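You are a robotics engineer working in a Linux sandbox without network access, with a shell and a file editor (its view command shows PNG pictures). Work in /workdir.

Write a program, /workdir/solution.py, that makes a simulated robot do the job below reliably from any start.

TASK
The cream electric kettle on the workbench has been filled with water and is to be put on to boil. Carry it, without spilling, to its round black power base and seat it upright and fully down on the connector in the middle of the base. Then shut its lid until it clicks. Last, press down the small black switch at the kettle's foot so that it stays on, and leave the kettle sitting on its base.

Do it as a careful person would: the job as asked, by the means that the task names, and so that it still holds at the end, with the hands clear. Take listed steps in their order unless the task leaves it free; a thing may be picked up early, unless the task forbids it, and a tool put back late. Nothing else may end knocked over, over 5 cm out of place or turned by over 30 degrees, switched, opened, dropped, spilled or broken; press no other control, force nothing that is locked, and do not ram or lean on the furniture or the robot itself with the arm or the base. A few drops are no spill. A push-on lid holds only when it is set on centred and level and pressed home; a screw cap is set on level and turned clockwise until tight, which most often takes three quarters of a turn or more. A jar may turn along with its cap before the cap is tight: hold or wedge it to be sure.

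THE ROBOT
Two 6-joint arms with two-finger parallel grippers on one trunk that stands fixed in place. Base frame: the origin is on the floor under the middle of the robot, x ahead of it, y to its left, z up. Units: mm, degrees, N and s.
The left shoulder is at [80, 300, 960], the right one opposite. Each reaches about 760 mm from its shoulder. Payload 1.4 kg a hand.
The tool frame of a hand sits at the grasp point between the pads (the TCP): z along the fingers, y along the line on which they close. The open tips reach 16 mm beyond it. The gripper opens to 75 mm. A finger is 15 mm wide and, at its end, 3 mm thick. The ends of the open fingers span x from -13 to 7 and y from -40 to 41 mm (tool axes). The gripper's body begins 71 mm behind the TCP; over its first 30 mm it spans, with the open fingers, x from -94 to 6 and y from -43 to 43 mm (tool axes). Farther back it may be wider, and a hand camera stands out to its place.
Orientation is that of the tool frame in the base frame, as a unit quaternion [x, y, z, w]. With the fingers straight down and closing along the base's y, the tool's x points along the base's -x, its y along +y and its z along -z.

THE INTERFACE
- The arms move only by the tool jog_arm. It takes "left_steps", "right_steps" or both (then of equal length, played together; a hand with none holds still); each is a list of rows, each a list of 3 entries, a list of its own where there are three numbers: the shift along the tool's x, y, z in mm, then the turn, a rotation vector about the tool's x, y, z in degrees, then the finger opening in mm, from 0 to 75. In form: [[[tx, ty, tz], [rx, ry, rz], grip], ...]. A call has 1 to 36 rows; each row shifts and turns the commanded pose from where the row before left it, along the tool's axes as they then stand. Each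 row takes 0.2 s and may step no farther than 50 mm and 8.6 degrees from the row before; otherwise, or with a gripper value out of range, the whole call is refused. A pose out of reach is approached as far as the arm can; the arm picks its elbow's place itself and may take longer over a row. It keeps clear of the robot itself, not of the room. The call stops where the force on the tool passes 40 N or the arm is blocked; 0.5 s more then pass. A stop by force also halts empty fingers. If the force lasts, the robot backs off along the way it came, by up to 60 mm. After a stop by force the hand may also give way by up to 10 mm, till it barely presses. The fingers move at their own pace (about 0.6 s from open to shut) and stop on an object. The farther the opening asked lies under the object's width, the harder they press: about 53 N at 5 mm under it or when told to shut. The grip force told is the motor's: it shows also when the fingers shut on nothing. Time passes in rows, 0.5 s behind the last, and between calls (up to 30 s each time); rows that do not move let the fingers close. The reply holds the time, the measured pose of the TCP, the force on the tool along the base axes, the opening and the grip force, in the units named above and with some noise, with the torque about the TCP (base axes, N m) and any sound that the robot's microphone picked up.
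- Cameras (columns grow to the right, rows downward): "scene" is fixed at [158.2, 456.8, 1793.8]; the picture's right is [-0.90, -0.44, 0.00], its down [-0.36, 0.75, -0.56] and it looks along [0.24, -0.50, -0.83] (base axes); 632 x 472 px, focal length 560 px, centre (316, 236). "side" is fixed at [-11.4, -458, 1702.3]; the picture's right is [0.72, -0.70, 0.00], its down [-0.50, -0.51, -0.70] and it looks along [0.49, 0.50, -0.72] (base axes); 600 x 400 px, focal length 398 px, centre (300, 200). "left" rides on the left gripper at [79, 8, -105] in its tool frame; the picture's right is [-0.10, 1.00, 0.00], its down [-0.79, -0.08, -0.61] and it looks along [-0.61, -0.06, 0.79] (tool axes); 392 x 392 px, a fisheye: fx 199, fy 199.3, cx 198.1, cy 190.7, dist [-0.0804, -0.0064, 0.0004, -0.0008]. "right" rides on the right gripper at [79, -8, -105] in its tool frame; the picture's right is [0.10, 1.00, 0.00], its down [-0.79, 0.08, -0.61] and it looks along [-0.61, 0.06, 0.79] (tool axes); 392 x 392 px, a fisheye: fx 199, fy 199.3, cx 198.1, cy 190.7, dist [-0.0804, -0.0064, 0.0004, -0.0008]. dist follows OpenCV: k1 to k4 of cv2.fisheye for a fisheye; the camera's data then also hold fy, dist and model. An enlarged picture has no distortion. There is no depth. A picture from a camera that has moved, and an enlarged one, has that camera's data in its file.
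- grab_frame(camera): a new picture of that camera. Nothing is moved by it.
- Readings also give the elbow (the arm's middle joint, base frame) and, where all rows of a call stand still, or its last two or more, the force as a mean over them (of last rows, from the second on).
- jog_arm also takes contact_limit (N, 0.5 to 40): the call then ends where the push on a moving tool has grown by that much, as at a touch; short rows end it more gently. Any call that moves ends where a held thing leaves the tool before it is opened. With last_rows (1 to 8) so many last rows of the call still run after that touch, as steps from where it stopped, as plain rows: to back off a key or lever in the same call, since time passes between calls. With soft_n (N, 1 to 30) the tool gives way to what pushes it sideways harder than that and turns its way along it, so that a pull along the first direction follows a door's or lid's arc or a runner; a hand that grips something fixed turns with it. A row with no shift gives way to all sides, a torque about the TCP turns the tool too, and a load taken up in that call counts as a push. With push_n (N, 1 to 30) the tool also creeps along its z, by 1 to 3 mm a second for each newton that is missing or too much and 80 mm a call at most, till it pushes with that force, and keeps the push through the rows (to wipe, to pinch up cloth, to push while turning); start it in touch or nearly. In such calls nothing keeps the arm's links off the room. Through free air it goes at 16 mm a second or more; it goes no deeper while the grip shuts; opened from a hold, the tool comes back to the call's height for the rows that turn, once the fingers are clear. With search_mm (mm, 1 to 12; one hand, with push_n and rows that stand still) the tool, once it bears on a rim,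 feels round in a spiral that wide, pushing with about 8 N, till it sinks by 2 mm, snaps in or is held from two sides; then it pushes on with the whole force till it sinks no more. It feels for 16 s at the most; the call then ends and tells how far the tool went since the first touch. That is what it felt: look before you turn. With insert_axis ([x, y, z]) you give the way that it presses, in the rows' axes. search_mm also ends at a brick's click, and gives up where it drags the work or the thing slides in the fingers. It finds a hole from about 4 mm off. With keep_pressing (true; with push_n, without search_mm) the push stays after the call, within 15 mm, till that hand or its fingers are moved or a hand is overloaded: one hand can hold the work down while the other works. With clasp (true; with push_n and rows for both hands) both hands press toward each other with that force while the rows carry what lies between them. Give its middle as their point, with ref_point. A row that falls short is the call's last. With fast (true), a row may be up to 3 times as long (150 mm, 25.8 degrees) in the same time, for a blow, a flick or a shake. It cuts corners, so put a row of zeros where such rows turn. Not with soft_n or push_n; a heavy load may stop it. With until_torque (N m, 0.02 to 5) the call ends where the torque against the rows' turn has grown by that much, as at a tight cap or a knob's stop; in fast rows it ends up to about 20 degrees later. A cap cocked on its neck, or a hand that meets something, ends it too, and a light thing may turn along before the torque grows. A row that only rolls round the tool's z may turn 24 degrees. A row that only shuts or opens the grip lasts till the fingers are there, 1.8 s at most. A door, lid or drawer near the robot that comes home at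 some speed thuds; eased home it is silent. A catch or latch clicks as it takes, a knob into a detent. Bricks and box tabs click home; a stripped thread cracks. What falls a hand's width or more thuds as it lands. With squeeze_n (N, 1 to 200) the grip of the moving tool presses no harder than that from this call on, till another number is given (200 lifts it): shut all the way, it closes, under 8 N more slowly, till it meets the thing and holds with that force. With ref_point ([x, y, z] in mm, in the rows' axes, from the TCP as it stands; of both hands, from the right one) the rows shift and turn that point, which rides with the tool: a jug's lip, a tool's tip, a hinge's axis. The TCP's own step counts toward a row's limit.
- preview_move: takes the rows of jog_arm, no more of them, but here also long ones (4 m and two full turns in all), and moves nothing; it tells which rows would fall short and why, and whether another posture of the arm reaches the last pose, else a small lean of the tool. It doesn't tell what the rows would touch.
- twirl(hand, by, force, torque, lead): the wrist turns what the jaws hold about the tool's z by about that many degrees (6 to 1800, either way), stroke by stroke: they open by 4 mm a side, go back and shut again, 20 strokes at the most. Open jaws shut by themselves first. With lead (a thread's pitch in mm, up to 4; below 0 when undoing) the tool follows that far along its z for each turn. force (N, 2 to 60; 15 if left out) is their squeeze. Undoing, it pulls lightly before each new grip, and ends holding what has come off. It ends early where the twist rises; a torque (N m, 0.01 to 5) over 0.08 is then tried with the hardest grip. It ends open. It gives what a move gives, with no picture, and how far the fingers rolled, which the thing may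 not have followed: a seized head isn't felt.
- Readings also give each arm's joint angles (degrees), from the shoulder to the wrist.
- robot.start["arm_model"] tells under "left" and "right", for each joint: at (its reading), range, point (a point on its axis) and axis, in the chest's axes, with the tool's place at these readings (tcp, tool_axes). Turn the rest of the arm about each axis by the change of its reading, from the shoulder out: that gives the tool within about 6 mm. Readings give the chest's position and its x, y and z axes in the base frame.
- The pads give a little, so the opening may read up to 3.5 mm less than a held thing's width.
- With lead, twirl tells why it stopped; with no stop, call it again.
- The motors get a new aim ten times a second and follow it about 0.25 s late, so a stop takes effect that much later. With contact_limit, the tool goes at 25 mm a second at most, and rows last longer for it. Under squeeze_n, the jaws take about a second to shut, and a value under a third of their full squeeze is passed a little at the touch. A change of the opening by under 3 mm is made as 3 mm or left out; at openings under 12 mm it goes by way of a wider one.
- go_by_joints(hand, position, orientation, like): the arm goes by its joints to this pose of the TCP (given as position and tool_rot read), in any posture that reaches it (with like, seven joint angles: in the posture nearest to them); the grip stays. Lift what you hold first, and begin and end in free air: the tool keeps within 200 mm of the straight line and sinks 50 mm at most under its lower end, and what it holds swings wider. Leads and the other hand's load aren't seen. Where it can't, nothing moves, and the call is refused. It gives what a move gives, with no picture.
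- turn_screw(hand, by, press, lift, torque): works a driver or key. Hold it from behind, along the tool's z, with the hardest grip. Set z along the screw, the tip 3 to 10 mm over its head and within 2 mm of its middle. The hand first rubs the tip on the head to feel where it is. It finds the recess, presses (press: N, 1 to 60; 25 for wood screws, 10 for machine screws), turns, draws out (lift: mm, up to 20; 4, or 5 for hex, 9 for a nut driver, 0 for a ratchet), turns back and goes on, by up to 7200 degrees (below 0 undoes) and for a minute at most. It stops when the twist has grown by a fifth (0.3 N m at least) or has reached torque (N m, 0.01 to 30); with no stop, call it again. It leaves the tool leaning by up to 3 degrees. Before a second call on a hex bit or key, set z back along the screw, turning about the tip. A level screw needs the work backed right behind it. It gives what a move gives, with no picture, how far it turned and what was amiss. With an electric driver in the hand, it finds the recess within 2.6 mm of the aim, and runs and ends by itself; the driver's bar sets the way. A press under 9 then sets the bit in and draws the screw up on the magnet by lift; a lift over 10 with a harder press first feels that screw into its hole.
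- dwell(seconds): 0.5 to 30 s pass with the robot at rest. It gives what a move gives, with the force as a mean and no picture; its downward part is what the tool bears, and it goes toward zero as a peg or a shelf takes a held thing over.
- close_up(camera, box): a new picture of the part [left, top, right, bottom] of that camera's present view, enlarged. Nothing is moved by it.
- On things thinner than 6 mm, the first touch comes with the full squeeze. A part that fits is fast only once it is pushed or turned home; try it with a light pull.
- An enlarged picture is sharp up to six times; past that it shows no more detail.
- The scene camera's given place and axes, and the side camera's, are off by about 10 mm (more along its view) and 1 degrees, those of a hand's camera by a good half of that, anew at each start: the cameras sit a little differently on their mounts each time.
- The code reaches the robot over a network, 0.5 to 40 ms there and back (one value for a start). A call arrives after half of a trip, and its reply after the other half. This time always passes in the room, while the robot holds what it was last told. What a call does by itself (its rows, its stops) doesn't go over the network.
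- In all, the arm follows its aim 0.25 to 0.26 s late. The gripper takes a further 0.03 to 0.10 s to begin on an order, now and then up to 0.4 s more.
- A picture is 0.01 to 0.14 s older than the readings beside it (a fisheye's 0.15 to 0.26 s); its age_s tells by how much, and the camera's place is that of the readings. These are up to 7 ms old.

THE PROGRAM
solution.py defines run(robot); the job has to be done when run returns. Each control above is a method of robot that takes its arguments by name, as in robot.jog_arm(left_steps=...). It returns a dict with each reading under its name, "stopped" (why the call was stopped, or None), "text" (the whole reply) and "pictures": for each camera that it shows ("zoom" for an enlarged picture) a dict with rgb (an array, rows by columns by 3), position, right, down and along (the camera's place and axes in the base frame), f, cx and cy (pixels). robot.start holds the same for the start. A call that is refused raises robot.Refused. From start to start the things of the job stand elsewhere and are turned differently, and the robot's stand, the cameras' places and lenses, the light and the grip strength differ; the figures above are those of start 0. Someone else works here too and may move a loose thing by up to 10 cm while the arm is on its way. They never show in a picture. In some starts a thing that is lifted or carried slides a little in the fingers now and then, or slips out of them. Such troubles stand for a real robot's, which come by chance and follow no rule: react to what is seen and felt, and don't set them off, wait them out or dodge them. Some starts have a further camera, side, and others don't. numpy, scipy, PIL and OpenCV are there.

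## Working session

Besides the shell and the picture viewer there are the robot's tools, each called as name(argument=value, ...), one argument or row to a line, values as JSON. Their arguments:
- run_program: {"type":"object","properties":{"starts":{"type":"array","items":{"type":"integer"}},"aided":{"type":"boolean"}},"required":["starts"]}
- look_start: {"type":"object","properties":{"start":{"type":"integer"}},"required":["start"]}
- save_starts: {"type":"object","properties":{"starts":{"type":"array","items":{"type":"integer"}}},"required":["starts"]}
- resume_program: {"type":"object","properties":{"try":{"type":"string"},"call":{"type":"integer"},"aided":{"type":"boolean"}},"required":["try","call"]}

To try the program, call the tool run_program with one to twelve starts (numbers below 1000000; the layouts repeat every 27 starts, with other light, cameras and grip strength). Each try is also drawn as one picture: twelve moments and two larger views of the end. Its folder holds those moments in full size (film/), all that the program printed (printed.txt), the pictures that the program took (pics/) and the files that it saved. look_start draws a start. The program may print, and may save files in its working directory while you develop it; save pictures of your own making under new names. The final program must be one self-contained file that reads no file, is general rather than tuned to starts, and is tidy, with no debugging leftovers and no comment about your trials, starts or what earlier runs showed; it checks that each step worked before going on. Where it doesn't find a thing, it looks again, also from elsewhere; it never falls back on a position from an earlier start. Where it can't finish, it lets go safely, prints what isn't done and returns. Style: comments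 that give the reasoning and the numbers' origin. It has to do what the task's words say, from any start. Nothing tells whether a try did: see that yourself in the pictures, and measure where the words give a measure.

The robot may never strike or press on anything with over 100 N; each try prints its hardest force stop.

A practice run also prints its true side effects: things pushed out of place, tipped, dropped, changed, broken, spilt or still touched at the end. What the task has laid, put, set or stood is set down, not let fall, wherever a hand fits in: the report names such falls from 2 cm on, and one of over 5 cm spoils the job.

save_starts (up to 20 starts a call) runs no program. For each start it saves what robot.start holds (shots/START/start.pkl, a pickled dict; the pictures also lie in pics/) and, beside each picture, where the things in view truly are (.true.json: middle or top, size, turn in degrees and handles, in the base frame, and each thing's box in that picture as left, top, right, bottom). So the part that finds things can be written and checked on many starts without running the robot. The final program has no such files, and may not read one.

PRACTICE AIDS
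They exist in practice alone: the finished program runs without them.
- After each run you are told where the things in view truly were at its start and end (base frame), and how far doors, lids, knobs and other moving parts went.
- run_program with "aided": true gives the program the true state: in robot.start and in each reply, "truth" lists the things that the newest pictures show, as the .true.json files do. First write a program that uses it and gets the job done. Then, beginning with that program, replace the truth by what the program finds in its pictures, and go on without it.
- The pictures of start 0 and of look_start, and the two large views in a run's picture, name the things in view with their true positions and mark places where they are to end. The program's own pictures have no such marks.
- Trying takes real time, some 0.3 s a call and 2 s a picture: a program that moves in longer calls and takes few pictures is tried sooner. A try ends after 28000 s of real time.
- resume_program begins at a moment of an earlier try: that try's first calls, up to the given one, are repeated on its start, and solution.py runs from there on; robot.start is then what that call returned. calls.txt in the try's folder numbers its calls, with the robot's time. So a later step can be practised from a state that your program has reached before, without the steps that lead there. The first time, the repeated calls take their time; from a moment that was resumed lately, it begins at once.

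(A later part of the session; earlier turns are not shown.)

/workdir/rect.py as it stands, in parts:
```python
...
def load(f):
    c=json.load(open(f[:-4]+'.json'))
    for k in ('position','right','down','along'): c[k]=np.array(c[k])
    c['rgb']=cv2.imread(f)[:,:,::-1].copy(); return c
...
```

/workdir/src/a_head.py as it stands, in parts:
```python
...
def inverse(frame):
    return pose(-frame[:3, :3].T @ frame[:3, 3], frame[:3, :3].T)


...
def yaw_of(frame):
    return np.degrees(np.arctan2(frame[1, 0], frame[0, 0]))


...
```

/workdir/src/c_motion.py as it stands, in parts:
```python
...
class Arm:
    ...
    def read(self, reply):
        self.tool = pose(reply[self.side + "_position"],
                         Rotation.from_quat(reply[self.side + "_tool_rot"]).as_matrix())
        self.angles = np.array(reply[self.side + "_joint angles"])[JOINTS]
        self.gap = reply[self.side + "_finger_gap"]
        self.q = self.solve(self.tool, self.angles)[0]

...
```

```bash
cd /workdir && ls && ls runs && cat src/a_head.py && cat src/c_motion.py
```

```text
__pycache__
aid.py
aid_job.py
build.sh
cal_job.py
dev.py
kin.py
mont.py
montage.py
pics
reach.py
rect.py
runs
shots
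show_truth.py
solution.py
src
start0
v
003_start10
004_start10
005_start10
006_start10
007_start10
008_start11
008_start15
009_start0
010_start0
010_start23
010_start9
import cv2
import numpy as np
from scipy.spatial.transform import Rotation

UP = np.array([0.0, 0.0, 1.0])


class Setback(Exception):
    """A step did not work; the job looks again and may try anew."""


# ---------------------------------------------------------------- poses (4 x 4, mm)

def turn(rotvec_deg):
    return Rotation.from_rotvec(np.asarray(rotvec_deg, float), degrees=True).as_matrix()


def turn_of(rot):
    return Rotation.from_matrix(rot).as_rotvec(degrees=True)


def pose(position, rot=np.eye(3)):
    out = np.eye(4)
    out[:3, :3], out[:3, 3] = rot, position
    return out


def inverse(frame):
    return pose(-frame[:3, :3].T @ frame[:3, 3], frame[:3, :3].T)


def apply(frame, points):
    return np.asarray(points, float) @ frame[:3, :3].T + frame[:3, 3]


def shifted(frame, by):
    return pose(frame[:3, 3] + by, frame[:3, :3])


def backed(frame, mm):
    """A tool pose drawn back along its fingers."""
    return shifted(frame, -mm * frame[:3, 2])


def blend(a, b, share):
    return pose(a[:3, 3] + share * (b[:3, 3] - a[:3, 3]),
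                a[:3, :3] @ turn(share * turn_of(a[:3, :3].T @ b[:3, :3])))


def apart(a, b):
    """Distance and angle between two poses."""
    return np.linalg.norm(a[:3, 3] - b[:3, 3]), np.linalg.norm(turn_of(a[:3, :3].T @ b[:3, :3]))


def upright(position, yaw):
    return pose(position, turn([0, 0, yaw]))


def yaw_of(frame):
    return np.degrees(np.arctan2(frame[1, 0], frame[0, 0]))


def tilt_of(frame):
    return np.degrees(np.arccos(min(1.0, frame[2, 2])))


def wrapped(angle):
    return (angle + 180.0) % 360.0 - 180.0


def tool_pose(position, heading, pitch):
    """Fingers along a compass heading, pitched down, closing sideways, camera underneath."""
    return pose(position, turn([0, 0, heading]) @ turn([0, 90.0 + pitch, 0]))


# ---------------------------------------------------------------- the arms

JOINTS = [0, 1, 3, 4, 5, 6]                  # the model's third joint is a dummy
STIFFNESS = np.array([80, 80, 80, 10, 10, 10.0])        # N m / rad, from sag against read force
FRICTION = np.array([0.25, 0.8, 0.7, 0.5, 0.35, 0.35])  # degrees by which a joint trails its aim
NO_LOAD = np.zeros(3)


class Arm:
    def __init__(self, robot, side):
        self.robot, self.side = robot, side
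        model = robot.start["arm_model"][side]
        chest = np.array(robot.start["chest position"])
        self.zero = np.array(model["at"])[JOINTS]
        self.limits = np.array(model["range"])[JOINTS].T
        self.points = np.array(model["point"])[JOINTS] + chest
        axes = np.array(model["axis"])[JOINTS]
        self.axes = axes / np.linalg.norm(axes, axis=1, keepdims=True)
        self.rest = pose(np.array(model["tcp"]) + chest,
                         Rotation.from_matrix(np.array(model["tool_axes"]).T).as_matrix())
        self.read(robot.start)
        self.command = self.tool.copy()
        self.grip = 75.0
        self.heard = ""
        self.unload()

    def unload(self):
        self.force, self.force_at = NO_LOAD, np.zeros(3)
        self.lead = np.zeros(6)
        self.breakaway = np.array([-FRICTION, FRICTION])

    def read(self, reply):
        self.tool = pose(reply[self.side + "_position"],
                         Rotation.from_quat(reply[self.side + "_tool_rot"]).as_matrix())
        self.angles = np.array(reply[self.side + "_joint angles"])[JOINTS]
        self.gap = reply[self.side + "_finger_gap"]
        self.q = self.solve(self.tool, self.angles)[0]

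    def chain(self, q):
        """Tool pose, joint points and joint axes at joint angles q."""
        rots = turn(self.axes * (q - self.zero)[:, None])
        rot, shift = np.eye(3), np.zeros(3)
        points, axes = np.empty((6, 3)), np.empty((6, 3))
        for i in range(6):
            points[i], axes[i] = rot @ self.points[i] + shift, rot @ self.axes[i]
            rot = rot @ rots[i]
            shift = points[i] - rot @ self.points[i]
        return pose(shift, rot) @ self.rest, points, axes

    def solve(self, goal, q):
        """Joint angles for a tool pose, and whether they reach it."""
        q = np.array(q, float)
        for _ in range(40):
            tool, points, axes = self.chain(q)
            miss = np.r_[goal[:3, 3] - tool[:3, 3],
                         200 * np.radians(turn_of(goal[:3, :3] @ tool[:3, :3].T))]
            if np.linalg.norm(miss) < 0.05:
                break
            jac = np.vstack([np.cross(axes, tool[:3, 3] - points).T, 200 * axes.T])
            step = np.degrees(np.linalg.solve(jac.T @ jac + 30 * np.eye(6), jac.T @ miss))
            q = np.clip(q + step * min(1.0, 25 / (np.abs(step).max() + 1e-9)), *self.limits)
        return q, np.linalg.norm(miss) < 1.0

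    def yielding(self, q, force, at):
        """Degrees by which each joint's aim must lead for the tool to exert a force at a point."""
        tool, points, axes = self.chain(q)
        torque = np.einsum("ij,ij->i", axes, np.cross((apply(tool, at) - points) / 1000, force))
        return np.degrees(torque / STIFFNESS)

    def room(self, goal, force=NO_LOAD, at=np.zeros(3)):
        """Degrees left to the nearest joint limit at a pose, below zero if out of reach."""
        q, reached = self.solve(goal, [0, 30, 90, 0, 90, 0])
        if not reached:
            return -1.0
        both = np.array([q, q + self.yielding(q, force, at)])
        return float(np.minimum(both - self.limits[0], self.limits[1] - both).min())

    def send(self, commands, still=1):
        rows = []
        for goal in commands:
            mm, degrees = apart(self.command, goal)
            start, parts = self.command, int(max(mm / 45, degrees / 8)) + 1
            for part in range(1, parts + 1):
                to = blend(start, goal, part / parts)
                step = inverse(self.command) @ to
                rows.append([step[:3, 3].tolist(), turn_of(step[:3, :3]).tolist(), self.grip])
                self.command = to
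        rows += [[[0, 0, 0], [0, 0, 0], self.grip]] * still
        self.heard = ""
        for first in range(0, len(rows), 36):
            reply = self.robot.jog_arm(**{self.side + "_steps": rows[first:first + 36]})
            self.read(reply)
            self.heard += " ".join(line for line in reply["text"].splitlines()
                                   if "sound" in line or "heard" in line)
            DEBUG(self, reply)
            if reply["stopped"]:
                self.command = self.tool.copy()
                self.unload()
                raise Setback(f"{self.side} arm {reply['stopped']}")

    def track(self, path, force=None, free=True):
        """Lead the joints through a list of angles, a row each, while the force ramps to a new one."""
        force = self.force if force is None else np.asarray(force, float)
        commands, last, way = [], self.q, np.zeros(6)
        for i, q in enumerate(path):
            if free:
                moving = np.abs(q - last) > 0.08
                way = np.where(moving, np.sign(q - last), way)
                last = np.where(moving, q, last)
                self.lead = np.select([way > 0, way < 0], self.breakaway[::-1], self.lead)
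            now = self.force + (force - self.force) * (i + 1) / len(path)
            aim = np.clip(q + self.yielding(q, now, self.force_at) + self.lead,
                          self.limits[0] + 0.5, self.limits[1] - 0.5)
            commands.append(self.chain(aim)[0])
        self.force = force
        self.way, self.aim, self.want, self.before = way, aim, path[-1], self.q
        self.send(commands)
        if free:
            trail = aim - self.q - self.yielding(self.q, force, self.force_at)
            low, high = self.breakaway
            self.breakaway = np.array([
                np.select([way < 0, way > 0], [trail, np.clip(low, trail - 3 * FRICTION, trail - FRICTION)], low),
                np.select([way > 0, way < 0], [trail, np.clip(high, trail + FRICTION, trail + 3 * FRICTION)], high)])

    def follow(self, poses, **options):
        path, q = [], self.q
        for goal in poses:
            q, reached = self.solve(goal, q)
            if not reached:
                raise Setback(f"{self.side} arm cannot reach {goal[:3, 3].round()}")
            path.append(q)
        self.track(path, **options)

    def line(self, goal, mm=25.0, degrees=6.0, rows=1, **options):
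        """Straight to a pose, by so many mm and degrees a row, easing in and out."""
        far, angle = apart(self.tool, goal)
        rows = max(rows, int(1.3 * max(far / mm, angle / degrees)) + 1)
        self.follow([blend(self.tool, goal, s) for s in eased(rows)], **options)

    def settle(self, goal, mm=1.5, degrees=1.0, tries=4):
        for _ in range(tries):
            far, angle = apart(self.tool, goal)
            if far < mm and angle < degrees:
                break
            self.line(goal, mm=8, degrees=2)

        self.grip = float(opening)
        self.send([], still=3)


def eased(rows):
    share = np.arange(1, rows + 1) / rows
    return share - 0.6 * np.sin(2 * np.pi * share) / (2 * np.pi)
```

```bash
cd /workdir && cat aid.py && cat aid_job.py && cat cal_job.py && cat rect.py show_truth.py
```

```text
np.set_printoptions(precision=1,suppress=True,linewidth=200)
import pickle
LOG=[];TRUTH={};VERB=[1]
def upd(r):
    for t in r.get('truth') or []:
        if 'centre' in t: TRUTH[t['name']]=t
def true_kettle(T=None):
    T=T or TRUTH
    k=T['kettle'];M=[[31,0,98],[124.5,0,113]];P=[k['centre'],k['handles'][0]]
    if 'kettle lid' in T: M.append([61,0,198.5]);P.append(T['kettle lid']['pivot'])
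    if 'kettle switch' in T: M.append([36.3,-62.9,22]);P.append(T['kettle switch']['pivot'])
    M=np.array(M,float);P=np.array(P,float)
    R=Rotation.align_vectors(P-P.mean(0),M-M.mean(0))[0].as_matrix()
    return pose(P.mean(0)-R@M.mean(0),R)
def true_base(T=None):
    b=(T or TRUTH)['kettle base'];return pose([*b['centre'][:2],b['foot_top_z'][0]])
def DEBUG(a,r):
    upd(r)
    extra=[l for l in r['text'].splitlines() if not l.startswith(('t:','left_','right_','chest','right joints','left joints'))]
    if hasattr(a,'aim'):
        trail=a.aim-a.q-a.yielding(a.q,a.force,a.force_at)
        LOG.append(dict(side=a.side,q=a.q,aim=a.aim,want=a.want,before=a.before,way=a.way,force=a.force,at=a.force_at,trail=trail,t=r['t'],angles=a.angles,tool=a.tool,K=true_kettle(),gap=a.gap,F=r[a.side+'_contact_force'],T=r[a.side+'_ft_torque']))
        pickle.dump(LOG,open('log.pkl','wb'))
        w=a.chain(a.want)[0]
        s=''
        if 'kettle' in TRUTH:
            K=true_kettle();s=f"K {K[:3,3]} yaw {yaw_of(K):.0f} ax {np.degrees(K[:2,2])} lid {TRUTH.get('kettle lid',{}).get('now')} sw {TRUTH.get('kettle switch',{}).get('now')}"
        if VERB[0]: print(f"  {r['t']} {a.side[0]} p {a.tool[:3,3].round()} e {a.tool[:3,3]-w[:3,3]} {turn_of(a.tool[:3,:3]@w[:3,:3].T)} W {a.force[2]:.0f} F {r[a.side+'_contact_force'][2]} tr {trail} gap {a.gap}",s,*extra)
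COM=np.array([6,0,75.])
def grasp_local(way,pitch=8,depth=17,h=125):
    g=tool_pose([125.5,0,h],90*way,pitch);return backed(g,-depth)
def snap(robot,tag,hands=('left','right')):
    out={}
    K=true_kettle();B=true_base();mid=(K[:3,3]+B[:3,3])/2+[0,0,110];rad=np.linalg.norm(K[:3,3]-B[:3,3])/2+170
    for cam in ('scene','side'):
        c=robot.start['pictures'][cam];d=mid-c['position'];z=d@c['along'];u=np.array([c['cx'],c['cy']])+c['f']*np.array([d@c['right'],d@c['down']])/z;h=c['f']*rad/z;H,W=c['rgb'].shape[:2]
        r=robot.close_up(camera=cam,box=[int(max(0,u[0]-h)),int(max(0,u[1]-h)),int(min(W,u[0]+h)),int(min(H,u[1]+h))]);out[cam]=r['pictures']['zoom'];upd(r)
    for cam in hands:
        r=robot.grab_frame(camera=cam);out[cam]=r['pictures'][cam];upd(r)
    pickle.dump(dict(pics=out,truth=dict(TRUTH)),open(f'snap_{tag}.pkl','wb'))
def run(robot):
    upd(robot.start)
    L,R=Arm(robot,'left'),Arm(robot,'right')
    for a,s in ((L,1),(R,-1)):
        a.line(shifted(a.tool,[-20,0,110]))
        a.line(tool_pose([300,s*330,1100],-s*25,55))
    snap(robot,'survey')
    K=true_kettle();B=true_base()
    a=L;G=grasp_local(1);g=upright(K[:3,3],yaw_of(K))@G
    a.grip=52.
    a.line(shifted(backed(g,130),[0,0,40]));a.line(backed(g,100));a.settle(backed(g,100))
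    r=robot.grab_frame(camera='left');pickle.dump(dict(pics=r['pictures'],truth=dict(TRUTH)),open('snap_pre.pkl','wb'))
    a.line(g,mm=15);a.settle(g)
    r=robot.grab_frame(camera='left');pickle.dump(dict(pics=r['pictures'],truth=dict(TRUTH)),open('snap_in.pkl','wb'))
    a.set_grip(0)
    t0=a.tool.copy();K=true_kettle();held=inverse(t0)@upright(K[:3,3],yaw_of(K));a.force_at=apply(held,COM);a.lead*=0
    print('LIFT')
    for W in (8,10,12,13.5,15,16.5,18,19.5):
        a.follow([shifted(t0,[0,0,8])]*(8 if W==8 else 3),force=[0,0,W],free=False)
        if a.tool[2,3]>t0[2,3]+14: break
    a.force=a.force-[0,0,(a.tool[2,3]-t0[2,3]-8)/11+0.5]
    k0=shifted(t0@held,[0,0,40]);a.line(k0@inverse(held),mm=8,degrees=2);a.settle(k0@inverse(held),3,1.5)
    print('CARRY')
    y0=yaw_of(k0);dy=wrapped(-165-y0);end=B[:3,3]+[0,0,40]
    N=30;P=[upright(k0[:3,3]+s*(end-k0[:3,3]),y0+dy*min(1,s/0.7))@inverse(held) for s in eased(N)]
    a.follow(P);a.settle(P[-1],2,1)
    R.line(tool_pose([B[0,3]-170,B[1,3]-60,960],15,60))
    snap(robot,'over',('right',))
    print('ALIGN')
    for i in range(2):
        K=true_kettle();held=inverse(a.tool)@K
        goal=upright(B[:3,3]+[0,0,30],-165)@inverse(held);a.line(goal,mm=8,degrees=2);a.settle(goal,1.5,0.7)
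    print('DOWN')
    K=true_kettle();held=inverse(a.tool)@K
    goal=upright(B[:3,3]+[0,0,12],-165)@inverse(held);a.line(goal,mm=4,degrees=2)
    a.lead*=0
    a.follow([goal]*4,force=a.force*0.7,free=False)
    a.follow([a.tool]*8,force=NO_LOAD,free=False)
    a.unload();print('B',true_base()[:3,3])
    a.set_grip(52)
    a.line(backed(a.tool,110),mm=15)
    a.line(tool_pose([300,330,1100],-25,55))
    snap(robot,'seated',('right',))
    print(TRUTH['kettle'],TRUTH['kettle base'])
COM=np.array([6,0,75.])
def grasp_local(way,pitch=8,depth=17,h=125):
    g=tool_pose([125.5,0,h],90*way,pitch);return backed(g,-depth)
def snap(robot,tag,hands=('left','right')):
    out={}
    K=true_kettle();B=true_base();mid=(K[:3,3]+B[:3,3])/2+[0,0,110];rad=np.linalg.norm(K[:3,3]-B[:3,3])/2+170
    for cam in ('scene','side'):
        c=robot.start['pictures'][cam];d=mid-c['position'];z=d@c['along'];u=np.array([c['cx'],c['cy']])+c['f']*np.array([d@c['right'],d@c['down']])/z;h=c['f']*rad/z;H,W=c['rgb'].shape[:2]
        r=robot.close_up(camera=cam,box=[int(max(0,u[0]-h)),int(max(0,u[1]-h)),int(min(W,u[0]+h)),int(min(H,u[1]+h))]);out[cam]=r['pictures']['zoom'];upd(r)
    for cam in hands:
        r=robot.grab_frame(camera=cam);out[cam]=r['pictures'][cam];upd(r)
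    pickle.dump(dict(pics=out,truth=dict(TRUTH)),open(f'snap_{tag}.pkl','wb'))
def run(robot):
    upd(robot.start)
    L,R=Arm(robot,'left'),Arm(robot,'right')
    for a,s in ((L,1),(R,-1)):
        a.line(shifted(a.tool,[-20,0,110]))
        a.line(tool_pose([300,s*330,1100],-s*25,55))
    snap(robot,'survey')
    K=true_kettle();B=true_base()
    a=L;G=grasp_local(1,5,17,110);g=upright(K[:3,3],yaw_of(K))@G
    a.grip=52.
    a.line(shifted(backed(g,130),[0,0,40]));a.line(backed(g,100));a.settle(backed(g,100))
    r=robot.grab_frame(camera='left');pickle.dump(dict(pics=r['pictures'],truth=dict(TRUTH)),open('snap_pre.pkl','wb'))
    a.line(g,mm=15);a.settle(g)
    r=robot.grab_frame(camera='left');pickle.dump(dict(pics=r['pictures'],truth=dict(TRUTH)),open('snap_in.pkl','wb'))
    a.set_grip(0)
    t0=a.tool.copy();K=true_kettle();held=inverse(t0)@upright(K[:3,3],yaw_of(K));a.force_at=apply(held,COM);a.lead*=0
    print('LIFT')
    for W in (8,10,12,13.5,15,16.5,18,19.5):
        a.follow([shifted(t0,[0,0,8])]*(8 if W==8 else 3),force=[0,0,W],free=False)
        if a.tool[2,3]>t0[2,3]+14: break
    a.force=np.array([0,0,14.])
    k0=shifted(t0@held,[0,0,70]);a.line(k0@inverse(held),mm=8,degrees=2);a.settle(k0@inverse(held),3,1.5)
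    print('CAL');pickle.dump(robot.start['arm_model'],open('model.pkl','wb'))
    z=k0[2,3]
    for x,y,yaw in ((520,60,-90),(520,60,-120),(520,60,-165),(480,-60,-165),(560,-140,-165),(600,-170,-165),(560,-100,-130),(600,20,-100),(520,60,-90)):
        for dz in (20,0,20):
            a.line(upright([x,y,z+dz],yaw)@inverse(held),mm=15,degrees=4)
    a.line(t0,mm=8,degrees=2);a.lead*=0
    a.follow([a.tool]*8,force=NO_LOAD,free=False)
import cv2,json,numpy as np
def load(f):
    c=json.load(open(f[:-4]+'.json'))
    for k in ('position','right','down','along'): c[k]=np.array(c[k])
    c['rgb']=cv2.imread(f)[:,:,::-1].copy(); return c
def proj(c,P):
    d=P-c['position'];x=d@c['right'];y=d@c['down'];z=d@c['along']
    if c.get('model')=='fisheye':
        r=np.hypot(x,y)+1e-9;t=np.arctan2(r,z);k=c['dist'];t2=t*t
        s=t*(1+t2*(k[0]+t2*(k[1]+t2*(k[2]+t2*k[3]))))/r
        return np.stack([c['cx']+c['f']*x*s,c['cy']+c['fy']*y*s],-1)
    return np.stack([c['cx']+c['f']*x/z,c['cy']+c['f']*y/z],-1)
def plane(c,o,ex,ez,xr,zr,s=3):
    X,Z=np.meshgrid(np.arange(xr[0],xr[1],1/s),np.arange(zr[1],zr[0],-1/s))
    uv=proj(c,o+X[...,None]*ex+Z[...,None]*ez).astype(np.float32)-0.5
    im=cv2.remap(c['rgb'][:,:,::-1],uv[...,0],uv[...,1],cv2.INTER_CUBIC)
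    im=(255*(im/255.)**0.7).astype(np.uint8)
    for x in range(xr[0]//20*20,xr[1],20):
        for z in range(zr[0]//20*20,zr[1],20):
            cv2.circle(im,(int((x-xr[0])*s),int((zr[1]-z)*s)),2 if (x%100 or z%100) else 4,(0,255,0),-1)
        cv2.putText(im,str(x),(int((x-xr[0])*s)-8,im.shape[0]-3),0,.35,(255,0,0),1)
    for z in range(zr[0]//20*20,zr[1],20): cv2.putText(im,str(z),(0,int((zr[1]-z)*s)+3),0,.35,(255,0,0),1)
    return im
if __name__=='__main__':
    a=np.radians(176.7);h=np.array([np.cos(a),np.sin(a),0]);o=np.array([622,72,866])-31*h
    ims=[plane(load(f'runs/003_start10/pics/00{i}_zoom.png'),o,h,np.array([0,0,1]),(-110,170),(-70,340),2.5) for i in (1,4)]
    cv2.imwrite('v/a.png',np.hstack(ims))
import json,pickle,glob,sys,os
import numpy as np
def truth(i):
    T={}
    for f in glob.glob(f'/workdir/shots/{i}/pics/*.true.json'):
        d=json.load(open(f))
        for t in d['things']:
            T[t['name']]=t
    return T
if __name__=='__main__':
  for i in sorted(int(d) for d in os.listdir('shots')):
    s=pickle.load(open(f'shots/{i}/start.pkl','rb'))
    T=truth(i)
    k=T['kettle'];b=T['kettle base'];sw=T['kettle switch']
    print(i,'side' in s['pictures'],k['centre'],k['yaw'],k['size'],k['foot_top_z'],'B',b['centre'],b.get('size'),'sw',sw['handles'][0],'lid',T['kettle lid']['now'],'cam',s['pictures']['scene']['position'].round(), s['pictures']['scene']['f'],s['pictures']['scene']['rgb'].shape[:2])
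```

```bash
cd /workdir && cut -c1-230 runs/010_start9/printed.txt | head -70; ls runs/010_start9 runs/010_start9/film
```

```text
LIFT
CAL
Traceback (most recent call last):
  File "solution.py", line 296, in run
    a.line(upright([x,y,z+dz],yaw)@inverse(held),mm=15,degrees=4)
    ~~~~~~^^^^^^^^^^^^^^^^^^^^^^^^^^^^^^^^^^^^^^^^^^^^^^^^^^^^^^^
  File "solution.py", line 213, in line
    self.follow([blend(self.tool, goal, s) for s in eased(rows)], **options)
    ~~~~~~~~~~~^^^^^^^^^^^^^^^^^^^^^^^^^^^^^^^^^^^^^^^^^^^^^^^^^^^^^^^^^^^^^
  File "solution.py", line 207, in follow
    self.track(path, **options)
    ~~~~~~~~~~^^^^^^^^^^^^^^^^^
  File "solution.py", line 192, in track
    self.send(commands)
    ~~~~~~~~~^^^^^^^^^^
  File "solution.py", line 174, in send
    raise Setback(f"{self.side} arm {reply['stopped']}")
<run_path>.Setback: left arm stopped in row 4 (left hand): the force on the tool passed its limit at 40 N (the readings are from after the stop); the commanded pose is now the measured one
runs/010_start9:
calls.txt
film
film.png
log.pkl
model.pkl
pics
printed.txt
snap_in.pkl
snap_pre.pkl
snap_survey.pkl
solution.py

runs/010_start9/film:
00_0s.png
01_7s.png
02_21s.png
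03_27s.png
04_33s.png
05_39s.png
06_49s.png
07_54s.png
08_61s.png
09_67s.png
10_78s.png
11_80s.png
```

```bash
cd /workdir && cat > lg.py <<'E'
import pickle,sys,numpy as np
exec(open('src/a_head.py').read())
np.set_printoptions(precision=1,suppress=True,linewidth=220)
L=pickle.load(open(sys.argv[1]+'/log.pkl','rb'))
for i,e in enumerate(L):
    K=e['K'];held=inverse(e['tool'])@K
    print(i,e['t'],e['side'][0],'p',e['tool'][:3,3].round(),'W',e['force'][2].round(1),'F',e['F'],'tr',e['trail'],'gap',e['gap'],'K',K[:3,3].round(),np.degrees(K[:2,2]).round(1),round(yaw_of(K)),'held',held[:3,3].round())
E
python3 lg.py runs/010_start9 | cut -c1-220
```

```text
0 2.0 l p [ 374.  300. 1001.] W 0.0 F [-0.2, 0.3, -2.3] tr [ 0.  -0.7 -0.6  0.5  0.1 -0.1] gap 74.9 K [564.  73. 869.] [-0.1 -0. ] -93 held [-192. -226.  130.]
1 4.7 l p [ 298.  330. 1099.] W 0.0 F [3.0, -0.3, 3.9] tr [-0.2 -0.1  0.   0.7 -0.5 -0.4] gap 74.9 K [564.  73. 869.] [-0.1 -0. ] -93 held [-154. -123.  388.]
2 6.6 r p [ 285. -302.  996.] W 0.0 F [-2.2, -1.0, -3.3] tr [ 0.  -0.4 -0.6  0.3  0.1  0. ] gap 74.9 K [564.  73. 869.] [-0.1 -0. ] -93 held [-279.  374.  127.]
3 9.4 r p [ 300. -331. 1100.] W 0.0 F [0.6, 1.4, -1.0] tr [ 0.1 -0.4 -0.6  0.4 -0.3 -0.5] gap 74.9 K [564.  73. 869.] [-0.1 -0. ] -93 held [-201.  257.  424.]
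4 14.6 l p [ 445.  -47. 1026.] W 0.0 F [-1.8, 4.7, 0.5] tr [ 0.3  0.6 -0.5 -1.   0.5 -0.6] gap 52.1 K [564.  73. 869.] [-0.1 -0. ] -93 held [147. 125. 126.]
5 16.0 l p [475. -49. 988.] W 0.0 F [-2.9, 2.3, 1.5] tr [-0.3  0.5 -0.3 -0.6 -0.4 -0.2] gap 52.1 K [564.  73. 869.] [-0.1 -0. ] -93 held [112. 127.  91.]
6 16.9 l p [475. -47. 986.] W 0.0 F [0.7, -2.1, 0.7] tr [-0.3 -0.4  0.4  0.6 -0.   0.4] gap 52.1 K [564.  73. 869.] [-0.1 -0. ] -93 held [109. 124.  93.]
7 19.5 l p [573. -53. 979.] W 0.0 F [-3.9, 3.4, 0.0] tr [-0.3  0.7 -0.5  0.5 -0.6 -0.3] gap 52.1 K [564.  73. 869.] [-0.1 -0. ] -93 held [110. 125.  -6.]
8 21.0 l p [575. -50. 977.] W 0.0 F [-3.7, 3.8, -0.1] tr [-0.1  0.6 -0.4  0.2 -1.1 -1. ] gap 22.4 K [563.  73. 869.] [-0.2 -0.2] -92 held [108. 123.  -7.]
9 23.4 l p [575. -49. 979.] W 8.0 F [-0.8, 0.2, -10.0] tr [ 0.  -0.6 -0.6  1.1 -0.5 -0.3] gap 22.4 K [563.  73. 870.] [-0.4 -0.4] -92 held [109. 123.  -6.]
10 24.7 l p [575. -49. 980.] W 10.0 F [0.2, -0.3, -10.7] tr [-0.  -0.6 -0.5  1.  -0.6 -0.2] gap 22.4 K [563.  73. 869.] [-0.1 -0.3] -92 held [110. 123.  -6.]
11 26.0 l p [575. -49. 980.] W 12.0 F [0.2, 0.4, -12.3] tr [ 0.  -0.5 -0.4  0.7 -0.5 -0.2] gap 22.4 K [563.  73. 869.] [-0.  -0.2] -92 held [110. 122.  -5.]
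12 27.3 l p [574. -49. 981.] W 13.5 F [4.7, -4.9, -15.8] tr [-0.1 -0.5 -0.3  0.3 -0.6  0.2] gap 22.4 K [563.  74. 870.] [-0.  -0.7] -92 held [112. 123.  -5.]
13 28.7 l p [575. -47. 980.] W 15.0 F [2.0, -1.7, -14.8] tr [ 0.1 -0.4 -0.4  0.1 -0.6  1.1] gap 22.4 K [562.  77. 871.] [ 0.2 -1.6] -92 held [111. 122.  -6.]
14 30.0 l p [574. -46. 983.] W 16.5 F [-1.9, 2.4, -17.4] tr [-0.1 -0.2 -0.2 -0.4 -1.   2.1] gap 22.4 K [562.  79. 876.] [ 0.2 -2.3] -92 held [112. 122.  -5.]
15 31.3 l p [ 577.  -41. 1008.] W 18.0 F [-1.2, 0.6, -16.5] tr [-0.   0.9  0.2  2.3 -1.1  6.7] gap 23.1 K [549.  86. 885.] [10.6 -3.2] -96 held [130. 121. -24.]
16 33.5 l p [ 573.  -48. 1029.] W 14.0 F [-0.4, 0.6, -16.5] tr [ 0.  -1.3 -1.5 -0.6 -1.   2.1] gap 23.1 K [565.  72. 899.] [13.1 -3.2] -108 held [136. 113.   3.]
17 35.0 l p [ 574.  -49. 1044.] W 14.0 F [1.2, -0.3, -15.2] tr [ 0.  -1.2 -1.4 -2.6 -0.4  1.9] gap 23.1 K [569.  64. 909.] [12.1 -0.4] -108 held [136. 112.   5.]
18 35.9 l p [ 575.  -49. 1048.] W 14.0 F [6.5, -6.8, -12.8] tr [ 0.1 -1.1  0.3 -2.8 -0.2  1.1] gap 23.1 K [570.  63. 912.] [11.3  0. ] -108 held [135. 112.   4.]
19 37.5 l p [ 535.  -64. 1063.] W 14.0 F [4.3, -5.1, -14.1] tr [ 0.1 -1.4  0.1 -1.6 -0.3  1.9] gap 23.1 K [525.  48. 927.] [12.1  0.2] -106 held [137. 112.   2.]
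20 38.6 l p [ 536.  -62. 1055.] W 14.0 F [0.4, -0.2, -10.2] tr [-0.3  1.4  0.5 -3.1 -0.1  1.4] gap 23.1 K [526.  45. 917.] [11.4  1.9] -106 held [136. 110.   1.]
21 39.7 l p [ 538.  -61. 1066.] W 14.0 F [-0.8, -0.5, -17.2] tr [-0.2 -1.4 -0.6 -2.9 -0.7  0.9] gap 23.1 K [524.  49. 930.] [12.5  0.7] -105 held [137. 110.   0.]
22 42.5 l p [ 473.  -54. 1071.] W 14.0 F [4.4, -4.7, -12.2] tr [-0.3 -1.2  0.6 -3.  -0.9  1.2] gap 23.1 K [518.  40. 935.] [12.  -8.1] -139 held [135. 105.   3.]
23 43.8 l p [ 471.  -55. 1042.] W 14.0 F [-1.2, -1.0, -10.1] tr [-0.4  0.8  0.2 -3.1 -1.   1.8] gap 23.1 K [517.  39. 906.] [13.1 -8.1] -141 held [136. 105.   5.]
24 45.1 l p [ 473.  -54. 1065.] W 14.0 F [1.8, -0.2, -16.8] tr [-0.2 -1.2 -1.1 -1.6 -0.1  1.4] gap 23.1 K [521.  36. 928.] [12.5 -7.7] -142 held [137. 102.   9.]
25 48.9 l p [ 404.   11. 1076.] W 14.0 F [-1.0, -0.9, -16.0] tr [-0.4 -0.6 -1.2  0.  -0.7  0.9] gap 23.1 K [505.  35. 938.] [  2.1 -15.7] 174 held [138. 103.  12.]
26 50.2 l p [ 406.   14. 1047.] W 14.0 F [-4.7, 2.3, -11.1] tr [-0.2  0.9  0.  -1.4 -0.2  1.2] gap 23.4 K [503.  37. 907.] [  3.6 -15.9] 173 held [139. 100.  16.]
27 51.3 l p [ 407.   12. 1068.] W 14.0 F [2.5, -0.6, -16.5] tr [ 0.1 -0.7 -1.1  0.4 -0.7  1.5] gap 23.4 K [504.  34. 926.] [  3.9 -15.7] 172 held [140. 101.  16.]
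28 54.3 l p [ 366. -107. 1061.] W 14.0 F [-5.0, 4.9, -14.8] tr [ 0.2  0.6 -1.1 -1.9  0.   1.8] gap 23.4 K [458. -94. 914.] [  3.9 -16.5] 168 held [144.  95.  26.]
29 55.4 l p [ 368. -107. 1053.] W 14.0 F [1.2, 1.3, -8.4] tr [ 0.1  1.   0.9 -2.9 -0.6  2.6] gap 23.1 K [454. -88. 902.] [  4.1 -25.4] 160 held [151.  87.  17.]
30 56.5 l p [ 373. -109. 1092.] W 14.0 F [0.8, 0.0, -15.2] tr [ 0.2 -0.2 -0.2  3.1 -0.9  6.2] gap 22.8 K [420. -87. 919.] [  4.9 -38.7] 137 held [177.  36.  -7.]
31 59.3 l p [ 447. -186. 1100.] W 14.0 F [-5.2, 5.0, -11.3] tr [ 0.1  3.   0.4  6.  -0.7  8.8] gap 22.8 K [ 441. -107.  935.] [ 11.5 -51. ] 130 held [167.   4. -75.]
32 61.0 l p [ 450. -191. 1097.] W 14.0 F [-0.1, 0.9, -4.0] tr [ 0.2  4.8  3.3  9.9 -0.6  9.9] gap 22.8 K [ 441. -108.  936.] [ 12.  -51.3] 130 held [159.   1. -87.]
33 62.3 l p [ 452. -192. 1096.] W 14.0 F [-3.2, 4.5, -5.9] tr [ 0.2  4.9  2.7 15.7 -0.2 10.7] gap 22.8 K [ 442. -109.  936.] [ 12.3 -51.5] 129 held [160.   4. -83.]
34 64.1 l p [ 474. -213. 1090.] W 14.0 F [-9.4, 9.5, -1.3] tr [-0.1  7.5  3.1 12.7  1.8  9.4] gap 22.8 K [ 448. -116.  939.] [ 11.9 -53.8] 123 held [159.   2. -86.]
35 65.6 l p [ 475. -215. 1091.] W 14.0 F [-4.6, 6.5, 11.7] tr [ 0.2 10.7  6.  10.1  4.4  6.5] gap 22.8 K [ 451. -123.  939.] [ 12.2 -53. ] 119 held [157.   2. -88.]
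36 66.9 l p [ 479. -217. 1090.] W 14.0 F [-13.8, 14.4, 9.9] tr [ 0.2 12.1  4.9 11.6  6.   4.1] gap 22.8 K [ 453. -124.  939.] [ 12.5 -53.1] 118 held [157.   1. -88.]
37 70.1 l p [ 506. -201. 1092.] W 14.0 F [-4.6, 3.8, 10.1] tr [-0.6 10.9  6.1 17.8  1.4 10.9] gap 22.8 K [ 438. -144.  936.] [ 42.4 -31. ] 162 held [154.  -1. -93.]
38 71.8 l p [ 508. -193. 1093.] W 14.0 F [-1.1, 0.0, 13.4] tr [-0.2 11.1  7.9 22.5 -1.  13.3] gap 22.8 K [ 439. -141.  936.] [ 42.5 -30.1] 156 held [154.   1. -92.]
39 73.1 l p [ 503. -207. 1088.] W 14.0 F [-0.6, 2.8, 9.5] tr [ 0.4 11.2  7.5 27.6 -0.6 11.9] gap 22.8 K [ 439. -144.  937.] [ 41.8 -32.3] 162 held [151.  16. -89.]
40 76.5 l p [ 558. -142. 1079.] W 14.0 F [-12.6, 1.5, 15.8] tr [-3.5 13.7  8.4 22.4  3.4  0.9] gap 23.4 K [ 439. -143.  943.] [ 52.8 -15.4] 128 held [154. -10. -94.]
41 78.4 l p [ 574. -128. 1068.] W 14.0 F [-14.5, -3.4, 26.8] tr [-5.4 16.2  9.5 20.8  5.9 -7.7] gap 23.1 K [ 461. -141.  938.] [ 52.4 -12.2] 131 held [143. -20. -94.]
42 79.9 l p [641.  13. 965.] W 14.0 F [1.1, 0.3, -2.0] tr [ 2.4  8.7  5.1 15.1 -6.9  9.4] gap 0.0 K [ 531. -137.  977.] [51.  21.7] 111 held [ -38. -129. -130.]
```

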